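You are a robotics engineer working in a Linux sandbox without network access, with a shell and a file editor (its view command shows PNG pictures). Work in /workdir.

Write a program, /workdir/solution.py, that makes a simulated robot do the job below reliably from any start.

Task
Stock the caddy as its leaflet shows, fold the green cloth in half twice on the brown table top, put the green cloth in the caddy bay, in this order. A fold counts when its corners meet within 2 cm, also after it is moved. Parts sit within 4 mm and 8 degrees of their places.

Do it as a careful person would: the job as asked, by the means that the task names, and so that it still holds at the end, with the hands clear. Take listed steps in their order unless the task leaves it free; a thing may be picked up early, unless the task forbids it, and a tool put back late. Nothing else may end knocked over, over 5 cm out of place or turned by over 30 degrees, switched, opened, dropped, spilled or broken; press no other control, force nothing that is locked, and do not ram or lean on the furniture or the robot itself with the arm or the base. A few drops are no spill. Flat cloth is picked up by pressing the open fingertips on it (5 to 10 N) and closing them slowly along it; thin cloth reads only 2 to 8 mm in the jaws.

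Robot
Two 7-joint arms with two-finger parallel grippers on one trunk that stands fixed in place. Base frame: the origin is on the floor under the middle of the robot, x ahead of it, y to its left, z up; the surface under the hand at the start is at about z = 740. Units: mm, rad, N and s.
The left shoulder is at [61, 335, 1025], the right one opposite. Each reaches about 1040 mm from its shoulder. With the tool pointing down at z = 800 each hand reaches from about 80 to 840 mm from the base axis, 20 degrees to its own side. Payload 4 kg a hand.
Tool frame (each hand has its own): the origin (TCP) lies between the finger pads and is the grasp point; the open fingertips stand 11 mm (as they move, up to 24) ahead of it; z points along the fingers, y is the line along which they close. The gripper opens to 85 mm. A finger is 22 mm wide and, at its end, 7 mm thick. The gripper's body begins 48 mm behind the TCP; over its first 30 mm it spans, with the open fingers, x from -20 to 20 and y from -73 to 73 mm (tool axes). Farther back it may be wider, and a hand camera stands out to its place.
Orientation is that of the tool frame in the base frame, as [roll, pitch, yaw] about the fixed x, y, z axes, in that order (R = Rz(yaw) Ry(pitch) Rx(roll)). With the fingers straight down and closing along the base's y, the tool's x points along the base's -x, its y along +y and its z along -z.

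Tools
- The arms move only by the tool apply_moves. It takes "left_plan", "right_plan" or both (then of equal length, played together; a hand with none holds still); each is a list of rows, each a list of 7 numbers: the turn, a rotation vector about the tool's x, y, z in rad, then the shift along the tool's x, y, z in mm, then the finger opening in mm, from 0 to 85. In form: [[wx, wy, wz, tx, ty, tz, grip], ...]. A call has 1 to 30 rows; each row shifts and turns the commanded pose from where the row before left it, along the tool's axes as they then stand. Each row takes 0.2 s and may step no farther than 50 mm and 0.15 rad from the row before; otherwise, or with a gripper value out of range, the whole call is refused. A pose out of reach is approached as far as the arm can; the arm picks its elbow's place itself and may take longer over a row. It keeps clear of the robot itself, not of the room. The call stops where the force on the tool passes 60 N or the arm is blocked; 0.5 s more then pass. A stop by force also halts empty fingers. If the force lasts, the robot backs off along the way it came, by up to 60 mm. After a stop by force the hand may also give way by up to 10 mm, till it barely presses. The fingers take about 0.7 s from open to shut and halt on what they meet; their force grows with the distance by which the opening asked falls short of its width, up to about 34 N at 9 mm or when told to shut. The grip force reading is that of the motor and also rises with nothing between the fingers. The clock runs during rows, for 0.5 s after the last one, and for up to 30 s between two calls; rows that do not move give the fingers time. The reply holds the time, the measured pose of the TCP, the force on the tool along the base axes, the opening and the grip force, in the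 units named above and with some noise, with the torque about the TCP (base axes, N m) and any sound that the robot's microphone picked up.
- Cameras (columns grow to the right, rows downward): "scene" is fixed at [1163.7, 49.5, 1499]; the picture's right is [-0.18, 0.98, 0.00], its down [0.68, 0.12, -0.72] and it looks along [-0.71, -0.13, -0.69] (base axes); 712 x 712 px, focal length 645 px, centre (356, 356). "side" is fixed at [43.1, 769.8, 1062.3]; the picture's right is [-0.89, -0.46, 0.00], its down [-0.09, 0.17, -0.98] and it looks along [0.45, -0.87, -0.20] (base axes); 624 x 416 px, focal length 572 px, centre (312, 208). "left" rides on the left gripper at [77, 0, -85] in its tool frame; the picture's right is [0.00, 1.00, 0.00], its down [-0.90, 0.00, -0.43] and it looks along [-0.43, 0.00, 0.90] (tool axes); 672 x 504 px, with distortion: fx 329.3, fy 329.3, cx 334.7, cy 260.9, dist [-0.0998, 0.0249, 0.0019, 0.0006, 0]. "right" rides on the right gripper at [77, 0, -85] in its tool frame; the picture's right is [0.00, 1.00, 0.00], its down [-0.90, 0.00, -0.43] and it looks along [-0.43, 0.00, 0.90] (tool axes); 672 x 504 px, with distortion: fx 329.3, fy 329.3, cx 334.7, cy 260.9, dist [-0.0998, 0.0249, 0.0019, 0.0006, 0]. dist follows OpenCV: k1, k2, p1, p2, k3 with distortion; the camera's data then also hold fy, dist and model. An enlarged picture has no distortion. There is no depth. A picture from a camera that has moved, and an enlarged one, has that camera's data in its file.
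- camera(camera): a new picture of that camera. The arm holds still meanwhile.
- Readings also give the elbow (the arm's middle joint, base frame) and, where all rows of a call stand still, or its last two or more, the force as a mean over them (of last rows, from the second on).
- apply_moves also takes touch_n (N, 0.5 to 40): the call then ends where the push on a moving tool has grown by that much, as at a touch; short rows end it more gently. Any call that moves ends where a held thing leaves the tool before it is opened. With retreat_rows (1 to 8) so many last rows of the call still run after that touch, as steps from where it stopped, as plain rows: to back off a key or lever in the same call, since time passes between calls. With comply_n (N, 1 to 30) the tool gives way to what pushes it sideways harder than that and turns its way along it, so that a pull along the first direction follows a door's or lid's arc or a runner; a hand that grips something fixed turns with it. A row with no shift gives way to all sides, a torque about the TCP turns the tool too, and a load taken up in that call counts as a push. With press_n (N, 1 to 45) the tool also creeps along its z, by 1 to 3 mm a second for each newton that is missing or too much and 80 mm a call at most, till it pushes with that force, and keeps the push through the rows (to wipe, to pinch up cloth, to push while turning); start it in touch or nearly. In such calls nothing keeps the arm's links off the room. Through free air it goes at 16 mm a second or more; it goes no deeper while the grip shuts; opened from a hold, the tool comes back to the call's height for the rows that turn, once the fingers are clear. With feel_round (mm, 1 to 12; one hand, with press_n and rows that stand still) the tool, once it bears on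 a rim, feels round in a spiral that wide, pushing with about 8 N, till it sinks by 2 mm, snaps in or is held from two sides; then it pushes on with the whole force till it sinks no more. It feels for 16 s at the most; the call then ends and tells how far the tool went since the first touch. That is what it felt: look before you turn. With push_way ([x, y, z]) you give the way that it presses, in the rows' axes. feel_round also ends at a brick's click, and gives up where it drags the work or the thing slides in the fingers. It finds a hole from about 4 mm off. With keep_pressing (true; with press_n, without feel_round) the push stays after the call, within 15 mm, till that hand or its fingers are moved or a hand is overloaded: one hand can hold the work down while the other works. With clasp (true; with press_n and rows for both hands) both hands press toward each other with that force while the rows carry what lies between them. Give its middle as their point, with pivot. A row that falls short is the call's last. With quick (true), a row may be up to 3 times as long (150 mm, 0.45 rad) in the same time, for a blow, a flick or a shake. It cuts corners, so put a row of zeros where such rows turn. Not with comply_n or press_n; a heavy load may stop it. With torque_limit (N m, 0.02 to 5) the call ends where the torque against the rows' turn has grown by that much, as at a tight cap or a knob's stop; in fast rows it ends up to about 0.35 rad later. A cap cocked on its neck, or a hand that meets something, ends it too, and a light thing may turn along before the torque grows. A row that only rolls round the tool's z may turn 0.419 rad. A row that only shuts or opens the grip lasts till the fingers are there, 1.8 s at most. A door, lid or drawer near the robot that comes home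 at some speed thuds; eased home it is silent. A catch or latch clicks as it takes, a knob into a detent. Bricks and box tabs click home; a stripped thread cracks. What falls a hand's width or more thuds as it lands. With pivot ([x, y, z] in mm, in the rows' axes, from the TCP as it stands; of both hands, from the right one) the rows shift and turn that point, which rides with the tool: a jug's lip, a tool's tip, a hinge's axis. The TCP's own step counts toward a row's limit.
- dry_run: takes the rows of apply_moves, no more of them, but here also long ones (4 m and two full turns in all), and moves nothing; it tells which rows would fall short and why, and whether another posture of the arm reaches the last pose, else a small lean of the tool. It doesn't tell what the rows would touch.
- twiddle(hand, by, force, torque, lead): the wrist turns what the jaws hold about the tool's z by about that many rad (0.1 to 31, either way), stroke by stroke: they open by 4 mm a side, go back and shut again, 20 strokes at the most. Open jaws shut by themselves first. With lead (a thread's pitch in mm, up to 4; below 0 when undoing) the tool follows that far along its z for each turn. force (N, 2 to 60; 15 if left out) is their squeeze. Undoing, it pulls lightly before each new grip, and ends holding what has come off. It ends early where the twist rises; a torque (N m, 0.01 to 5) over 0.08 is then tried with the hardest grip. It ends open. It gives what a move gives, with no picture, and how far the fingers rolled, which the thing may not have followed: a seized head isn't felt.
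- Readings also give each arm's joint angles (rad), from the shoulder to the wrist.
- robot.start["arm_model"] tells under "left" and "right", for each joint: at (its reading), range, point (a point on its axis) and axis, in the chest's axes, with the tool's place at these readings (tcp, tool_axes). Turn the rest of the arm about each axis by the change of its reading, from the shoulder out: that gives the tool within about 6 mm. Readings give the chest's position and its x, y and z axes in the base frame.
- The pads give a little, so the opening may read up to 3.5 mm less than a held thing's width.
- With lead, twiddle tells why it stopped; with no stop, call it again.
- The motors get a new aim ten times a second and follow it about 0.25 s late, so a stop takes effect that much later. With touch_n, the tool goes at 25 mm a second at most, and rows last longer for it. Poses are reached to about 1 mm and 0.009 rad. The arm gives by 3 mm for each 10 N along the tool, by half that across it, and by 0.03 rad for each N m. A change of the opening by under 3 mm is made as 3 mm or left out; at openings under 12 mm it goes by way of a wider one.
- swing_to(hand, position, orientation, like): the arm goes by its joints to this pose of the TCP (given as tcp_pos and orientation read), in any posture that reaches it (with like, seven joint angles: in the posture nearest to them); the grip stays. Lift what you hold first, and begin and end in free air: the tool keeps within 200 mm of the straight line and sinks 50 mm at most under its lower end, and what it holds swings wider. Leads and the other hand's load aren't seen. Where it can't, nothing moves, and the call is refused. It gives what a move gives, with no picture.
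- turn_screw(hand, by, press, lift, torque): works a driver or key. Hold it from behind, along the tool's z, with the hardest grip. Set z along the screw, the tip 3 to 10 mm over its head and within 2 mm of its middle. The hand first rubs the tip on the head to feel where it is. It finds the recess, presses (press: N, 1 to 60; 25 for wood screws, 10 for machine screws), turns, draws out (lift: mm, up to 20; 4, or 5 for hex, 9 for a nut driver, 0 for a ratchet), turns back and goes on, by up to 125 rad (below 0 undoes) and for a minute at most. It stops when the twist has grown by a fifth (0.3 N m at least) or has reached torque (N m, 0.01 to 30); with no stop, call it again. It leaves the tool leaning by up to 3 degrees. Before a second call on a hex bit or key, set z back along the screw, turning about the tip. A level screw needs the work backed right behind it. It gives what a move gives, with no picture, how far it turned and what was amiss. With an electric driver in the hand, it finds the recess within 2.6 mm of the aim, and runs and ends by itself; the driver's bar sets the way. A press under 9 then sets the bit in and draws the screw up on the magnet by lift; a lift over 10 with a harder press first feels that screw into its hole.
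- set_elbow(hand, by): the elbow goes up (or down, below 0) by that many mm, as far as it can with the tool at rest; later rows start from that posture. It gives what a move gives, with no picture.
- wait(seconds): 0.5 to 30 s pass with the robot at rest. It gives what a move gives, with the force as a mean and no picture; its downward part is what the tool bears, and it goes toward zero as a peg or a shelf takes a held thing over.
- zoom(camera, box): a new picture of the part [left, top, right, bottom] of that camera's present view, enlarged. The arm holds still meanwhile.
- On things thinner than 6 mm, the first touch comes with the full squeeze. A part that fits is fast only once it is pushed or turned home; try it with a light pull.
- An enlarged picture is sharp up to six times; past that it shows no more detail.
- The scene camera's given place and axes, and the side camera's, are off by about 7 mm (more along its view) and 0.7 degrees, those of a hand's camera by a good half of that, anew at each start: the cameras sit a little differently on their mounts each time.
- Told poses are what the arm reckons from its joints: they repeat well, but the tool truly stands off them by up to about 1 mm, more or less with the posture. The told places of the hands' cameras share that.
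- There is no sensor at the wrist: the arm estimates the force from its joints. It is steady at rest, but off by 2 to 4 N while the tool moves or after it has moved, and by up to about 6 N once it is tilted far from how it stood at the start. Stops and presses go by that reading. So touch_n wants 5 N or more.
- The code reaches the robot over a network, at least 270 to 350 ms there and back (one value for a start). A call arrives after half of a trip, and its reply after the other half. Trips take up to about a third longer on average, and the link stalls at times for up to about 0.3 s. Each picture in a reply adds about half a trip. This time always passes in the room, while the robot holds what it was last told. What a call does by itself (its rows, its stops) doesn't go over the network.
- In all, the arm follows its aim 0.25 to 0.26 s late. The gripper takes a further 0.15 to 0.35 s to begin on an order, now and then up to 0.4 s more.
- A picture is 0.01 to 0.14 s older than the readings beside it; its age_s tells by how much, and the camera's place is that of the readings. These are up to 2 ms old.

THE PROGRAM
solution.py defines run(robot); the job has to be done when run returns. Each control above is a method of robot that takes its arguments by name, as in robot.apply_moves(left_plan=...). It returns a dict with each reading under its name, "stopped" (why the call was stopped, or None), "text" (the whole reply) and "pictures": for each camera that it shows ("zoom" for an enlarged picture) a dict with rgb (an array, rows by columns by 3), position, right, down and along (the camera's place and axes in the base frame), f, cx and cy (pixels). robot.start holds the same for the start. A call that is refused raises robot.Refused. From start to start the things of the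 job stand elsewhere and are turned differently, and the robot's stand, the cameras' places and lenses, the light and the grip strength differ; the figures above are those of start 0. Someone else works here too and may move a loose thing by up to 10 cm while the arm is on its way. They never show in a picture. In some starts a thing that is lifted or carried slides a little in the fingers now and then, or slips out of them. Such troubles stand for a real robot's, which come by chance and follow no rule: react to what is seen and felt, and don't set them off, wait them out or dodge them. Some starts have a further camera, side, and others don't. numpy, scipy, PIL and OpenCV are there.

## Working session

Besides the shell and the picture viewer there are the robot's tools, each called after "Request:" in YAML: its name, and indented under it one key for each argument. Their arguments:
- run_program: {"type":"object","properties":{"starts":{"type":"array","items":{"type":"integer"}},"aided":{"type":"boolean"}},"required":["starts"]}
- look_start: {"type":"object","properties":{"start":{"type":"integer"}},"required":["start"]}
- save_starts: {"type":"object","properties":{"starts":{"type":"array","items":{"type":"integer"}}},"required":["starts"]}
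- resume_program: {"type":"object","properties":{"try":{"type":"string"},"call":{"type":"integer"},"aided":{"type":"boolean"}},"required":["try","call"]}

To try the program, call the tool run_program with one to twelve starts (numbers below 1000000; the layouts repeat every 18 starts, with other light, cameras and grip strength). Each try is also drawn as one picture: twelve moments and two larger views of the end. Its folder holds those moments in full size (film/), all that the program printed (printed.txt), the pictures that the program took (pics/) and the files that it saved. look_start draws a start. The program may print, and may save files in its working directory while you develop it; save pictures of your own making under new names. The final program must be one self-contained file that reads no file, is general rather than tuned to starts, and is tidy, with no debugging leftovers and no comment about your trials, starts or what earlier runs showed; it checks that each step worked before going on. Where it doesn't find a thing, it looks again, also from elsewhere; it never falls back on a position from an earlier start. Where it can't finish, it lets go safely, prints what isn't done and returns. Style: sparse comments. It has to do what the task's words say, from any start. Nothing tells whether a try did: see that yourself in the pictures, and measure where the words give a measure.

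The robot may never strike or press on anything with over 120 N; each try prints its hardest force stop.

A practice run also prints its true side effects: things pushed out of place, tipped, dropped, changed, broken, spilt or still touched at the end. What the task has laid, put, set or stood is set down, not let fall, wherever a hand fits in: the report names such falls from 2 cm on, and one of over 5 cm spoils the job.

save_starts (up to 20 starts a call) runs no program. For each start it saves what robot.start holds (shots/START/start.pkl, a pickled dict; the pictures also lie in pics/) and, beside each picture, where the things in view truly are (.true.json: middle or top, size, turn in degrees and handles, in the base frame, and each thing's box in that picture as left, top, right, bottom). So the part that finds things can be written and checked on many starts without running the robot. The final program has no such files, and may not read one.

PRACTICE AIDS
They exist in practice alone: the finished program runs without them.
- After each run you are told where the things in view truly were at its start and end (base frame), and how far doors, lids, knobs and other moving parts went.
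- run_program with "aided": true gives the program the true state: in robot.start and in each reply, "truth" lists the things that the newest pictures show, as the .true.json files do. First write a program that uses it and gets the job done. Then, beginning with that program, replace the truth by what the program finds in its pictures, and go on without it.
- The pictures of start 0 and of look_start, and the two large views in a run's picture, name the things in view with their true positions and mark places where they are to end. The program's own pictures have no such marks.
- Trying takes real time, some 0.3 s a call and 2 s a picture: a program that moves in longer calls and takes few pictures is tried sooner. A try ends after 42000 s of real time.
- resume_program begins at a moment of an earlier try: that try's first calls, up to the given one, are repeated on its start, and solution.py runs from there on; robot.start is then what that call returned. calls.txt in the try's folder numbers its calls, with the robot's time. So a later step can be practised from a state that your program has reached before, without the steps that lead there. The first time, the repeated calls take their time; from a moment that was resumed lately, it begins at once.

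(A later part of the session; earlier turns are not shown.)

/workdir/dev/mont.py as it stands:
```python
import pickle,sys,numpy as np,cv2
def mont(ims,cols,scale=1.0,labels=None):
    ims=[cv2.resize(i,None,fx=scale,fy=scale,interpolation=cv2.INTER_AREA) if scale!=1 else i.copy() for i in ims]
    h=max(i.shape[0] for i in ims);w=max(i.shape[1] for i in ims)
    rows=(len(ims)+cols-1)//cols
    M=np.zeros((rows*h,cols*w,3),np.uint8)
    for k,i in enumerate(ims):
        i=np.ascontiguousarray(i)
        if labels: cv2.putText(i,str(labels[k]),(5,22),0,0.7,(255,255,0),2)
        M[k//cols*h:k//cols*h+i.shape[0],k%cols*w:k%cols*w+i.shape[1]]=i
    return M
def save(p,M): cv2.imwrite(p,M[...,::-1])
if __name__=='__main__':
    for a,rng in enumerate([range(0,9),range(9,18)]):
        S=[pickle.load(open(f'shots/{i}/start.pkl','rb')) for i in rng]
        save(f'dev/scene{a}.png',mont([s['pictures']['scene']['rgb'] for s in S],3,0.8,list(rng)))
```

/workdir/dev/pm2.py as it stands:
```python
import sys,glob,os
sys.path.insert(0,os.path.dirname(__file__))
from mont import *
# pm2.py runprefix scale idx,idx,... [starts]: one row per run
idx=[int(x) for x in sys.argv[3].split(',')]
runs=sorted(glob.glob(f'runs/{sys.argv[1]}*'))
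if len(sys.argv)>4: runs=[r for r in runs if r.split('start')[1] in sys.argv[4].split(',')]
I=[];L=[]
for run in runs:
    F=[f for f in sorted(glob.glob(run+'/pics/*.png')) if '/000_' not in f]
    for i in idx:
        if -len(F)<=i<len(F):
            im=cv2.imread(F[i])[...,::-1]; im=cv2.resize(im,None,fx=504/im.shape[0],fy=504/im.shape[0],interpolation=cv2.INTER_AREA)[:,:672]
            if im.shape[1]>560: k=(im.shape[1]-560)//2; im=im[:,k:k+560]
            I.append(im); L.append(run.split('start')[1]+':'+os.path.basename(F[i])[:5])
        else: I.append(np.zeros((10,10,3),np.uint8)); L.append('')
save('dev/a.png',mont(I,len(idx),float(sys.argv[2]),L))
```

```bash
cd /workdir; for r in runs/008*; do echo $r; grep -v "^left_\|^right_\|^chest\|^wall\|^swing\|off.*\] $\|joints allow" $r/log.txt | cut -c1-200 | sed 's/\.0,/,/g'; done; python3 dev/pm2.py 008 0.52 1,2,3,5,6
```

```text
runs/008_start0
VAR 85 25 0 70 70 0 20
pinch left t 32.7 [547.8 263.8 765.4] F [0.5, 0.7, 6.2] w 1.9 34.1
pinch right t 32.7 [540.1 -30.3 765.9] F [0.2, -0.5, 7.1] w 2.7 4.9
fold1 [[535, -73, 741], [536, -63, 742], [537, 300, 745], [537, 293, 743]] [ 10   7 366 363 373 356] 757.0 0.53 t 44.5 wall 407
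pinch left t 56.5 [489.9 114.9 765.7] F [-1.3, 0.6, 8.6] w 5.3 23.5
lifted [[558, 116, 765], [552, 111, 787], [537, 135, 768], [531, 127, 771]] [23 10 30 34 28 31] 947.0 0.08 t 59.5 wall 554
laid left t 66.6 [488.9  14.2 769. ] F [-1.3, 0.8, 2.2] w 3.0 32.7
fold2 [[566, 165, 741], [555, 139, 741], [543, 169, 746], [533, 165, 743]] [28 11 33 33 24 34] 772.0 0.29 t 76.2 wall 763
crease -37.92544842341714 len 196.58593383381276 wid 184.4303144371624
pinch right t 89.5 [491.2  17.  767.5] F [1.8, -3.2, 7.6] w 7.2 11.1
regrasp [[567, 150, 741], [557, 124, 741], [550, 134, 751], [536, 143, 744]] [28 18 32 16 25 28] 780.0 0.23 t 89.5 wall 938
lifted [[577, 103, 790], [561, 97, 802], [543, 112, 801], [538, 101, 794]] [21 14 39 23 37 25] 958.0 0.08 t 92.8 wall 987
laid right t 102.0 [ 650.4 -287.1  779.2] F [0.6, -1.1, -0.4] w 6.1 8.0
bay [[516, -216, 767], [543, -218, 748], [524, -243, 752], [517, -253, 750]] [33 12 41 32 32 44] 774.0 0.27 t 105.7 wall 1220
[605, -308, 746.0]
runs/008_start10
VAR 70 40 0 70 70 0 0
pinch left t 32.9 [551.  295.3 765.1] F [-1.4, 2.2, 8.4] w 3.6 2.9
pinch right t 32.9 [527.8   4.  765.3] F [-0.2, 0.3, 6.3] w 2.8 3.2
fold1 [[536, -39, 741], [537, -27, 743], [537, 335, 743], [539, 327, 743]] [ 12   8 366 362 374 354] 757.0 0.54 t 44.0 wall 390
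pinch left t 60.5 [507.  150.5 765.9] F [0.3, 2.9, 7.0] w 4.4 5.9
lifted [[578, 154, 762], [555, 134, 778], [541, 149, 771], [532, 142, 777]] [34 13 50 22 38 24] 951.0 0.1 t 63.6 wall 600
laid left t 72.1 [504.7  42.7 768.8] F [1.7, 2.4, -0.2] w 4.8 6.9
fold2 [[577, 210, 741], [551, 186, 741], [534, 204, 745], [527, 195, 744]] [35 11 52 25 44 26] 786.0 0.24 t 81.2 wall 811
crease -19.927215837815048 len 196.99074335832793 wid 172.59815790449017
pinch right t 90.1 [493.2  58.9 769.5] F [1.3, -3.4, 7.0] w 8.0 22.8
regrasp [[573, 201, 741], [549, 176, 741], [531, 188, 746], [523, 183, 744]] [35 10 53 22 44 27] 776.0 0.21 t 90.1 wall 919
lifted [[555, 172, 756], [520, 137, 764], [529, 158, 786], [518, 150, 789]] [50 14 54 32 42 28] 952.0 0.1 t 93.2 wall 964
laid right t 101.7 [ 634.2 -316.3  782. ] F [-1.3, -0.1, 5.6] w 4.8 27.2
bay [[485, -262, 747], [513, -294, 747], [512, -280, 753], [519, -299, 751]] [43 20 50 15 33  9] 783.0 0.23 t 106.2 wall 1212
[588, -318, 746.0]
runs/008_start12
VAR 70 25 0 50 30 1 20
pinch left t 30.2 [505.3 287.5 764.9] F [-1.1, -0.8, 7.2] w 2.0 42.9
pinch right t 30.2 [567.4  -0.2 765.5] F [0.1, -0.2, 7.1] w 2.8 7.3
fold1 [[535, -46, 741], [536, -36, 742], [537, 328, 744], [538, 320, 743]] [ 10   8 366 364 374 356] 757.0 0.54 t 41.5 wall 391
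pinch left t 57.0 [491.1 142.5 765.7] F [-0.8, 1, 8.2] w 4.8 8.9
lifted [[587, 127, 805], [579, 111, 806], [538, 183, 781], [543, 167, 784]] [18 17 63 87 78 70] 951.0 0.12 t 59.9 wall 588
laid left t 68.2 [488.7  34.7 769.7] F [-2, -0.3, 0.6] w 4.4 8.3
fold2 [[581, 156, 742], [574, 143, 741], [542, 188, 743], [543, 179, 744]] [15  9 44 55 50 48] 776.0 0.28 t 78.1 wall 798
crease -16.899540342282222 len 180.49575888761623 wid 194.33663100127848
pinch right t 85.6 [489.4  52.3 768.3] F [-0.3, 0, 6.8] w 6.0 17.7
regrasp [[579, 162, 742], [573, 148, 741], [540, 189, 743], [541, 180, 743]] [15  9 42 53 47 45] 781.0 0.27 t 85.6 wall 877
lifted [[585, 155, 848], [552, 144, 820], [546, 188, 831], [544, 183, 836]] [45  7 51 46 54 43] 996.0 0.09 t 89.2 wall 931
laid right t 98.3 [ 709.8 -305.2  780. ] F [-0.9, 1, 2.6] w 3.6 43.0
bay [[617, -227, 771], [579, -243, 748], [578, -249, 762], [586, -252, 758]] [47  9 42 15 46 15] 778.0 0.28 t 101.7 wall 1154
[622, -321, 746.0]
runs/008_start6
VAR 70 0 0 50 30 1 0
pinch left t 32.0 [522.3 232.3 765.5] F [-1.5, -0.8, 7.2] w 2.5 7.7
pinch right t 32.0 [524.  -60.4 765.2] F [-0.5, -1.3, 7.0] w 2.5 10.9
fold1 [[535, -103, 741], [536, -92, 742], [537, 271, 745], [538, 263, 743]] [ 11   8 366 363 374 355] 756.0 0.53 t 43.3 wall 454
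pinch left t 61.0 [465.8  82.8 766.2] F [-1.5, -3.7, 6.8] w 3.7 11.6
lifted [[518, 74, 752], [517, 67, 775], [522, 115, 755], [528, 98, 760]] [24 19 27 52 41 36] 949.0 0.09 t 64.1 wall 724
laid left t 71.5 [463.3 -22.8 770.7] F [0, -2.1, -0.9] w 3.7 12.2
fold2 [[537, 140, 742], [538, 117, 741], [534, 149, 745], [536, 144, 744]] [23  5  5 32 10 27] 772.0 0.29 t 81.5 wall 915
crease -16.11887213921898 len 178.75675353845085 wid 155.63048510857692
pinch right t 88.4 [467.4  -3.8 768.9] F [0.9, -1, 7.2] w 7.1 30.5
regrasp [[538, 144, 742], [540, 120, 741], [536, 152, 745], [538, 147, 745]] [24  5  4 32  9 27] 780.0 0.26 t 88.4 wall 996
lifted [[524, 82, 799], [504, 86, 804], [543, 109, 811], [533, 102, 805]] [21 14 23 46 35 33] 986.0 0.08 t 92.7 wall 1058
laid right t 102.4 [ 641.5 -342.7  781. ] F [0.3, -0.2, 2.8] w 3.1 39.6
bay [[491, -299, 748], [505, -314, 747], [487, -292, 752], [488, -298, 750]] [21  6  4 29  9 24] 777.0 0.28 t 106.1 wall 1287
[556, -354, 746.0]
runs/008_start7
VAR 70 0 2 70 70 0 15
pinch left t 31.7 [539.1 337.6 765.8] F [-0.7, 0.4, 7.2] w 2.4 6.0
pinch right t 31.7 [542.9  44.1 765.4] F [-2.4, -0.1, 7.7] w 3.2 3.9
fold1 [[536, 3, 741], [537, 13, 742], [536, 376, 745], [537, 369, 743]] [ 10   7 366 363 373 356] 757.0 0.54 t 42.8 wall 403
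    q left [0.086, 1.004, -0.302, 1.314, 0.152, 1.22, -0.382] [412.8, 304.9, 1252.2]
    q right [0.705, 1.138, -0.796, 1.244, 1.117, 1.11, 1.429] [354.1, -89.1, 1205.0]
pinch left t 66.3 [511.7 189.8 767.8] F [0.6, 0, 7.1] w 4.0 7.0
pinch right t 66.3 [429.8 191.  766.6] F [0.9, 2.5, 8.1] w 4.0 5.9
lifted [[521, 188, 755], [524, 186, 771], [534, 213, 770], [518, 208, 759]] [16 20 21 29 32 26] 949.0 0.08 t 69.5 wall 686
    q left [0.087, 0.77, -0.319, 1.143, 0.087, 1.614, -0.374] [350.9, 309.9, 1328.9]
    q right [0.71, 0.93, -0.895, 1.037, 0.946, 1.422, 1.644] [318, -118, 1280.1]
  off left [  0.7 236.8 163.3] time_s: 72.8
right hand out of reach, approached as far as the arm can: row 7 (row 7: joint 4 at its end (1 is at the shoulder); short by 7.0 mm and 0.0 rad)
  off right [ -1.1 229.2 163.6] time_s: 72.8
right hand out of reach, approached as far as the arm can: row 7 (row 7: joint 4 at its end (1 is at the shoulder); short by 7.0 mm and 0.0 rad)
laid left t 72.8 [512.4 319.6 934.3] F [-0.4, -1.3, -0.4] w 4.0 7.3
laid right t 72.8 [428.7 313.2 934.6] F [1.6, 1.6, 0.0] w 4.0 6.2
    q left [-0.136, 0.745, -0.3, 1.232, 0.159, 1.574, -0.161] [340, 374, 1335.1]
    q right [1.145, 1.288, -0.768, 0.019, 1.004, 1.726, 2.028] [233.1, 34.2, 1146.0]
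  off left [-14.3   0.3 -66.4] time_s: 76.2
right hand out of reach, approached as far as the arm can: row 3 (row 3: joint 4 at its end (1 is at the shoulder); short by 10.0 mm and 0.0 rad)
  off right [ 14.7  -1.1 -77. ] time_s: 76.2
right hand out of reach, approached as far as the arm can: row 3 (row 3: joint 4 at its end (1 is at the shoulder); short by 10.0 mm and 0.0 rad)
fold2 [[509, 325, 741], [504, 289, 741], [527, 329, 741], [508, 327, 742]] [36 19  2 46 18 38] 846.0 0.19 t 84.7 wall 815
crease 174.9052009992506 len 79.99811838996249 wid 193.99543709565904
  off right [ -0.5 -19.7  45.6] time_s: 87.7
right hand out of reach, approached as far as the arm can: row 5 (row 5: joint 4 at its end (1 is at the shoulder); short by 24.0 mm and 0.0 rad)
pinch right t 102.0 [462.6 279.6 771. ] F [-0.7, -1.7, 7.0] w 2.4 8.2
regrasp [[510, 325, 741], [497, 294, 740], [527, 334, 741], [509, 330, 742]] [34 18  5 50 19 38] 806.0 0.18 t 102.0 wall 1062
  off right [  -0.6  -76.5 -171.8] time_s: 104.0
right hand out of reach, approached as far as the arm can: row 1 (row 1: joint 4 at its end (1 is at the shoulder); short by 9.0 mm and 0.0 rad)
lifted [[511, 327, 741], [497, 295, 741], [527, 336, 741], [510, 332, 742]] [35 17  5 51 18 39] 810.0 0.19 t 104.0 wall 1092
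laid right t 114.9 [ 618.5 -207.5  779.5] F [0.6, 0, -0.4] w 2.4 8.7
bay [[453, -126, 771], [524, -183, 747], [483, -82, 747], [476, -100, 750]] [ 94  20  41 109  58  96] 812.0 0.25 t 118.8 wall 1322
[573, -223, 746.0]
runs/008_start8
VAR 70 0 1 50 30 1 0
pinch left t 27.5 [516.9 268.6 764.9] F [-0.5, -1, 7.3] w 4.0 5.5
pinch right t 27.5 [546.1 -22.6 765.8] F [-1.6, 1, 7.7] w 2.9 3.7
fold1 [[536, -61, 741], [537, -53, 742], [538, 310, 741], [523, 300, 741]] [  8  18 361 363 371 353] 756.0 0.54 t 39.0 wall 402
    q left [0.222, 1.042, -0.258, 1.203, 0.08, 1.265, -0.447] [415, 256.1, 1238.1]
    q right [0.618, 1.018, -0.738, 1.525, 1.119, 0.963, 1.346] [354.1, -129.8, 1250.0]
pinch left t 62.6 [517.4 123.5 767.5] F [0.5, 0.2, 6.5] w 4.3 6.0
pinch right t 62.6 [417.4 123.2 767.8] F [-0.9, 0.5, 7.7] w 4.3 6.7
lifted [[533, 105, 758], [542, 103, 782], [542, 128, 771], [537, 126, 778]] [26  9 29 27 28 24] 951.0 0.08 t 65.7 wall 695
    q left [0.227, 0.822, -0.267, 1.023, 0.033, 1.655, -0.461] [361, 266, 1311.9]
    q right [0.559, 0.787, -0.902, 1.339, 0.881, 1.286, 1.613] [313.9, -181.1, 1326.0]
laid left t 71.6 [519.1  17.2 772. ] F [-1.5, 1.4, 3.5] w 4.9 7.4
laid right t 71.6 [418.9  16.3 771.4] F [0.5, 1.4, 1.2] w 4.0 5.7
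    q left [0.513, 1.216, -0.187, 0.754, 0.113, 1.604, -0.653] [406, 140.9, 1171.9]
    q right [0.332, 0.822, -0.675, 1.998, 1.431, 0.504, 1.089] [351, -237, 1313.8]
fold2 [[540, 175, 741], [545, 153, 741], [552, 170, 747], [542, 162, 745]] [23 13 14 19 14 10] 766.0 0.29 t 87.1 wall 907
crease -21.897962086804867 len 182.69332416948274 wid 158.21568739472895
pinch right t 94.2 [470.8  22.4 769.2] F [-0.8, -2.5, 6.9] w 7.2 29.3
regrasp [[537, 181, 741], [543, 159, 741], [550, 175, 747], [539, 168, 744]] [23 13 13 18 16 10] 776.0 0.26 t 94.2 wall 996
lifted [[532, 127, 792], [518, 128, 797], [555, 160, 821], [529, 146, 806]] [15 33 24 54 50 23] 984.0 0.08 t 97.9 wall 1050
laid right t 106.9 [ 676.6 -335.1  782.9] F [-2.5, -0.9, 5.2] w 3.2 32.2
bay [[521, -274, 748], [532, -282, 747], [540, -248, 749], [532, -273, 751]] [14 26 11 35 32 10] 778.0 0.29 t 111.0 wall 1281
[591, -334, 746.0]
```

View /workdir/dev/a.png

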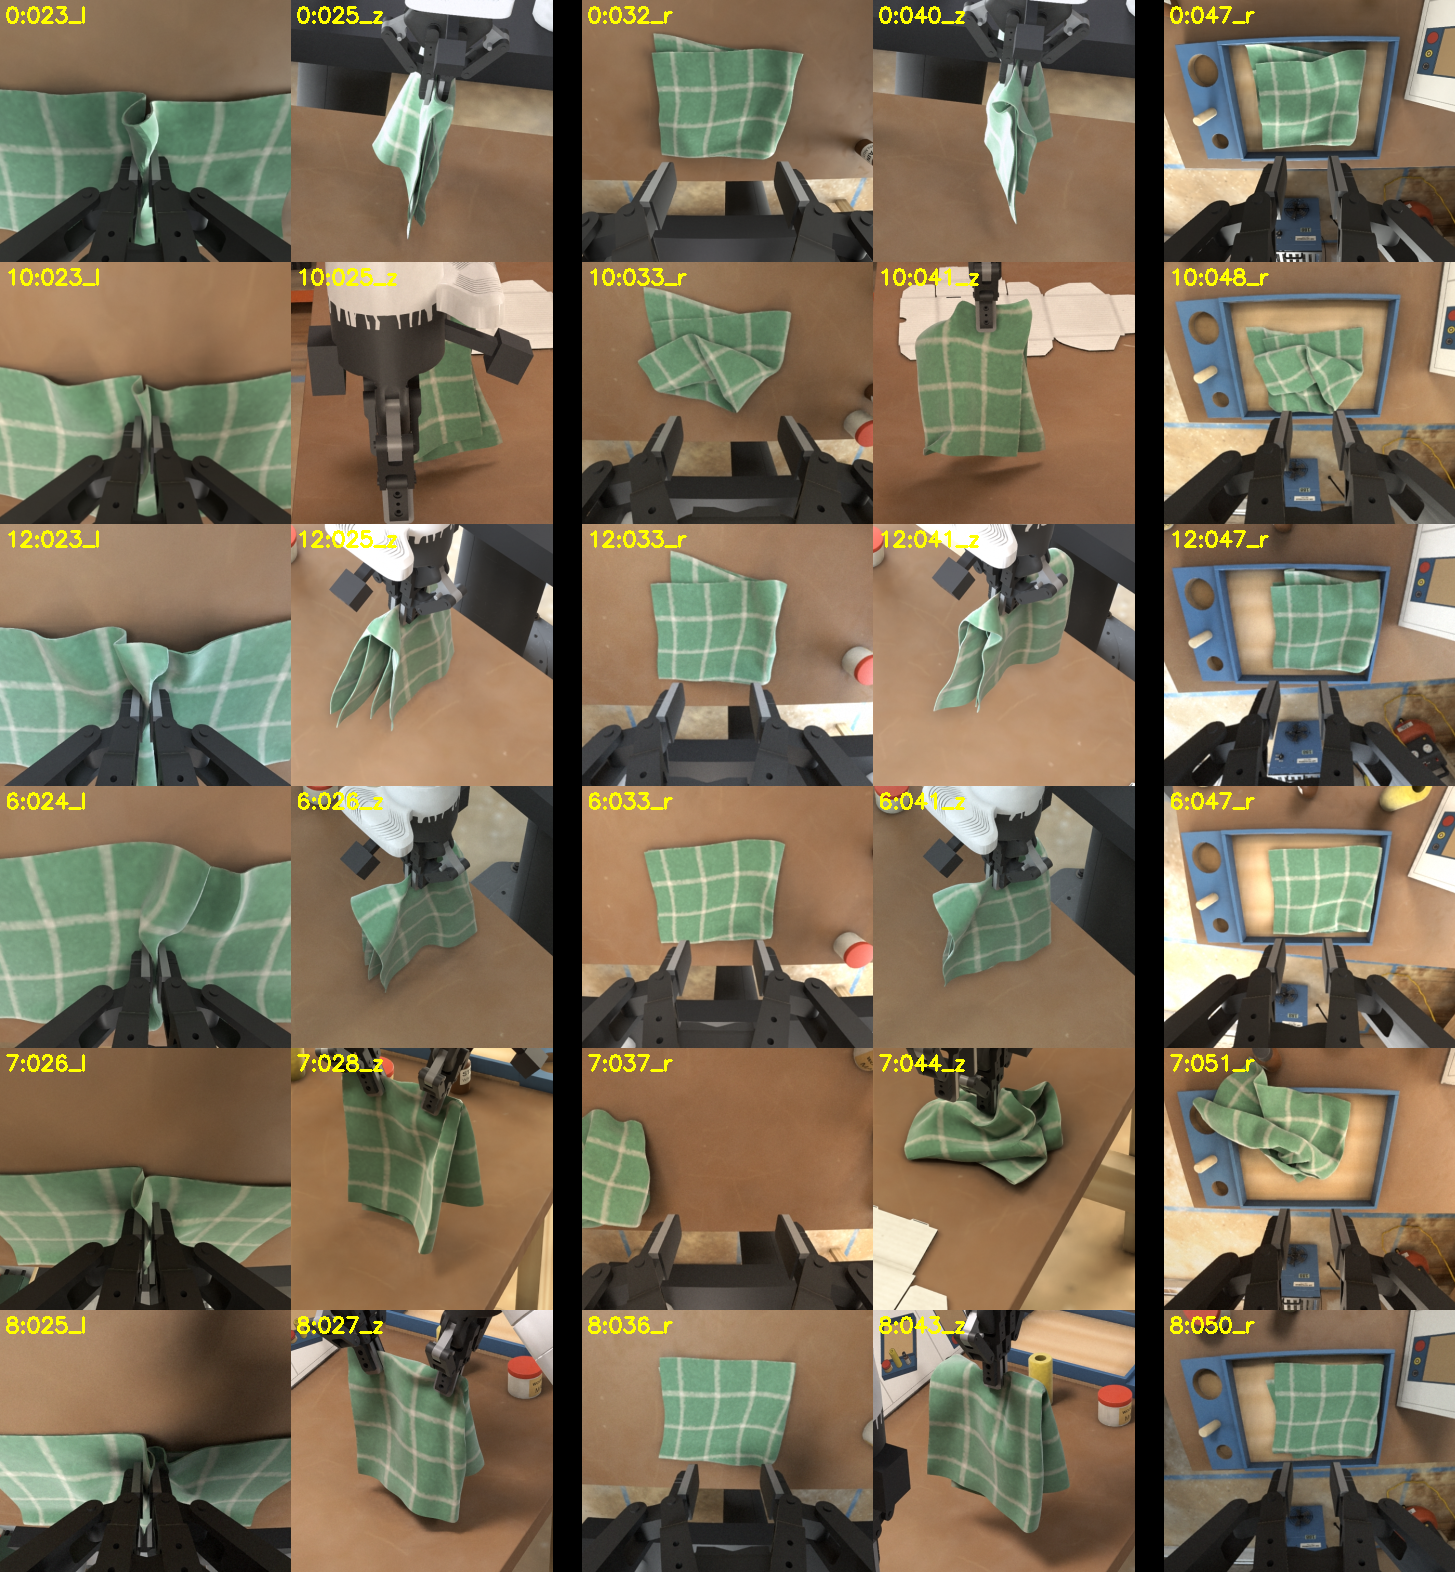

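```bash
cd /workdir; ls; cat dev/lib0.py
```

```text
__pycache__
dev
pics
runs
shots
solution.py
start0
import numpy as np, pickle, cv2, time
from scipy.spatial.transform import Rotation as Rot
np.set_printoptions(precision=1,suppress=True,linewidth=200)
import builtins
LOG=open('log.txt','w')
def print(*a): builtins.print(*a,file=LOG,flush=True)
R0=np.diag([-1.,1,-1])
def ori(yaw,tilt=(0,0)):
    return Rot.from_rotvec([tilt[0],tilt[1],0]).as_matrix()@Rot.from_rotvec([0,0,yaw]).as_matrix()@R0
def split(R,near):
    z=R[:,2]; ax=np.cross([0,0,-1.],z); s=np.linalg.norm(ax)
    t=ax/s*np.arctan2(s,-z[2]) if s>1e-9 else np.zeros(3)
    M=Rot.from_rotvec(-t).as_matrix()@R@R0
    y=np.arctan2(M[1,0],M[0,0]); y+=2*np.pi*round((near-y)/2/np.pi)
    return y,t[:2]
class Bot:
    def __init__(s,robot):
        s.robot=robot; s.r=robot.start; s.yaw={'left':0,'right':0}; s.grip={h:85. for h in s.yaw}; s.n=0
        s.take(robot.start)
        for h in s.yaw:
            w=s.r[h+'_grip_width']; s.grip[h]=0 if w<9 else min(85,w)
    def take(s,r):
        if 'left_tcp_pos' in r:
            s.r=r
            for h in s.yaw: s.yaw[h]=split(s.R(h),s.yaw[h])[0]
        if 'truth' in r: s.truth={t['name']:t for t in r['truth']}
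        return r
    def p(s,h): return np.array(s.r[h+'_tcp_pos'])
    def R(s,h): return Rot.from_euler('xyz',s.r[h+'_orientation']).as_matrix()
    def state(s,h):
        y,t=split(s.R(h),s.yaw[h]); return np.r_[s.p(h),y,t,s.grip[h]]
    def go(s,step=40,turn=0.13,hold=0,**kw):
        paths={h:kw.pop(h) for h in ('left','right') if h in kw}
        S={}
        for h,w in paths.items():
            if isinstance(w,dict): w=[w]
            cur=s.state(h); L=[cur]
            for d in w:
                c=L[-1].copy()
                if 'p' in d: c[:3]=d['p']
                if 'd' in d: c[:3]+=d['d']
                if 'z' in d: c[2]=d['z']
                if 'yaw' in d: c[3]=d['yaw']
                if 'tilt' in d: c[4:6]=d['tilt']
                if 'g' in d: c[6]=d['g']
                L.append(c)
            S[h]=L
        m=len(next(iter(S.values())))
        D={h:[S[h][0]] for h in S}
        for i in range(1,m):
            n=max(max(1,int(np.ceil(np.linalg.norm(L[i][:3]-L[i-1][:3])/step)),int(np.ceil((abs(L[i][3]-L[i-1][3])+np.linalg.norm(L[i][4:6]-L[i-1][4:6]))/turn))) for L in S.values())
            for h,L in S.items():
                for k in range(1,n+1):
                    c=L[i-1]+(L[i]-L[i-1])*k/n; c[6]=L[i][6]; D[h].append(c)
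        rows={}
        for h,L in D.items():
            L+= [L[-1]]*hold
            rows[h]=[]
            for a,b in zip(L,L[1:]):
                Ra,Rb=ori(a[3],a[4:6]),ori(b[3],b[4:6])
                rows[h].append([*map(float,Rot.from_matrix(Ra.T@Rb).as_rotvec()),*map(float,Ra.T@(b[:3]-a[:3])),float(b[6])])
        N=len(next(iter(rows.values())))
        for i in range(0,N,30):
            if kw.get('dry'):
                r=s.robot.dry_run(**{h+'_plan':rows[h][i:i+30] for h in rows}); print('DRY',r['text']); return r
            r=s.robot.apply_moves(**{h+'_plan':rows[h][i:i+30] for h in rows},**kw)
            for h in rows: s.yaw[h]=D[h][min(i+30,N)][3]; s.grip[h]=D[h][min(i+30,N)][6]
            s.take(r)
            if r['stopped']: print('STOP',r['stopped']); break
        for h in rows:
            e=s.p(h)-D[h][-1][:3]
            if np.linalg.norm(e)>3: print('  off',h,e, r['text'] if np.linalg.norm(e)>12 and not r['stopped'] else '')
        return r
    def raw(s,**kw):
        r=s.take(s.robot.apply_moves(**kw))
        for h in s.yaw:
            if h+'_plan' in kw: s.grip[h]=kw[h+'_plan'][-1][6]
        if r['stopped']: print('STOP',r['stopped'])
        return r
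    def show(s,tag='',hands=('left','right')):
        for h in hands: print(tag,h,'t',s.r['time_s'],s.p(h),'F',s.r[h+'_contact_force'],'w',s.r[h+'_grip_width'],s.r[h+'_finger_force'])
    def cam(s,c):
        r=s.take(s.robot.camera(camera=c)); return r['pictures'][c]
    def zoomat(s,c,P,half):
        pic=s.robot.start['pictures'].get(c) or s.cam(c); d=np.array(P)-pic['position']; z=d@pic['along']
        u=pic['cx']+pic['f']*(d@pic['right'])/z; v=pic['cy']+pic['f']*(d@pic['down'])/z; k=half*pic['f']/z
        H,W=pic['rgb'].shape[:2]
        s.take(s.robot.zoom(camera=c,box=[int(max(0,u-k)),int(max(0,v-k)),int(min(W,u+k)),int(min(H,v+k))]))
    def corners(s):
        return np.array(s.truth['green cloth']['own_corners'])

def fk(m,q):
    R=np.eye(3);t=np.zeros(3);P=[];A=[]
    for p,a,q0,qi in zip(np.array(m['point']),np.array(m['axis']),m['at'],q):
        a=a/np.linalg.norm(a)
        P.append(R@p+t);A.append(R@a)
        Ri=cv2.Rodrigues(a*(qi-q0))[0]
        t=R@(p-Ri@p)+t;R=R@Ri
    return R@m['tcp']+t,R@np.array(m['tool_axes']).T,np.array(P),np.array(A)
def posture(b,h,p,R):
    m=b.robot.start['arm_model'][h]; p=np.array(p)-b.r['chest position']
    s=-np.sign(m['axis'][0][2]); w=p-R[:,2]*310-m['point'][0]; al=np.arctan2(w[1],w[0])
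    q=np.array([-s*al,0.7,0,1.4,0,1.0,0])
    for it in range(60):
        t,Rt,P,A=fk(m,q)
        e=np.r_[(p-t)/300,Rot.from_matrix(R@Rt.T).as_rotvec()]
        J=np.r_[np.cross(A,t-P).T/300,A.T]; J[:,2]=0
        d=J.T@np.linalg.solve(J@J.T+1e-3*np.eye(6),e); q+=d*min(1,0.4/max(1e-9,np.abs(d).max()))
        if np.abs(e).max()<1e-3: break
    q[6]=(q[6]+np.pi)%(2*np.pi)-np.pi
    return q,np.abs(e).max()
def swing(b,h,p,yaw,tilt=(0,0)):
    R=ori(yaw,tilt); q,e=posture(b,h,p,R)
    b.yaw[h]=yaw
    r=b.take(b.robot.swing_to(hand=h,position=[float(x) for x in p],orientation=[float(x) for x in Rot.from_matrix(R).as_euler('xyz')],like=[float(x) for x in q]))
    print('swing',h,r['time_s'],q.round(2).tolist(),r[h+'_joint angles'],r['stopped'])
def qs(b):
    for h in ('left','right'): print('    q',h,b.r[h+'_joint angles'],b.r[h+'_elbow'])

def ahead(g): return float(np.interp(g,[0,15,30,40,50,55,71,85],[24,23.9,23.3,22.1,20.6,19.8,15.8,11]))
def project(pic,P):
    d=np.asarray(P,float)-pic['position']; z=d@pic['along']; x=d@pic['right']/z; y=d@pic['down']/z
    if 'dist' in pic:
        k1,k2,p1,p2,k3=pic['dist']; r=np.minimum(x*x+y*y,4); f=1+r*(k1+r*k2)
        x,y=x*f+2*p1*x*y+p2*(r+2*x*x),y*f+p1*(r+2*y*y)+2*p2*x*y
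    return np.stack([pic['cx']+pic['f']*x,pic['cy']+pic['f']*y],-1)
def plan_view(pic,c,half,z):
    g=np.arange(-half,half+1.); X,Y=np.meshgrid(c[0]+g,c[1]+g)
    uv=project(pic,np.stack([X,Y,X*0+z],-1)).astype(np.float32)
    return cv2.remap(pic['rgb'],uv[...,0]-.5,uv[...,1]-.5,cv2.INTER_LINEAR)
def green_pts(pic,c,half=200,z=745):
    im=plan_view(pic,c,half,z).astype(int)
    m=((im[...,1]-im[...,0]>8)&(im[...,1]>=im[...,2]-5)).astype(np.uint8)
    m=cv2.morphologyEx(m,cv2.MORPH_CLOSE,np.ones((15,15))); m=cv2.morphologyEx(m,cv2.MORPH_OPEN,np.ones((5,5)))
    n,l,st,_=cv2.connectedComponentsWithStats(m); k=1+np.argmax(st[1:,4])
    yy,xx=np.nonzero(l==k); return np.c_[xx-half+c[0],yy-half+c[1]]
def roll(b,h,yaw):
    d=yaw-b.yaw[h]; n=int(abs(d)/0.4)+1; b.yaw[h]=yaw
    b.raw(**{h+'_plan':[[0,0,-d/n,0,0,0,b.grip[h]]]*n})
```

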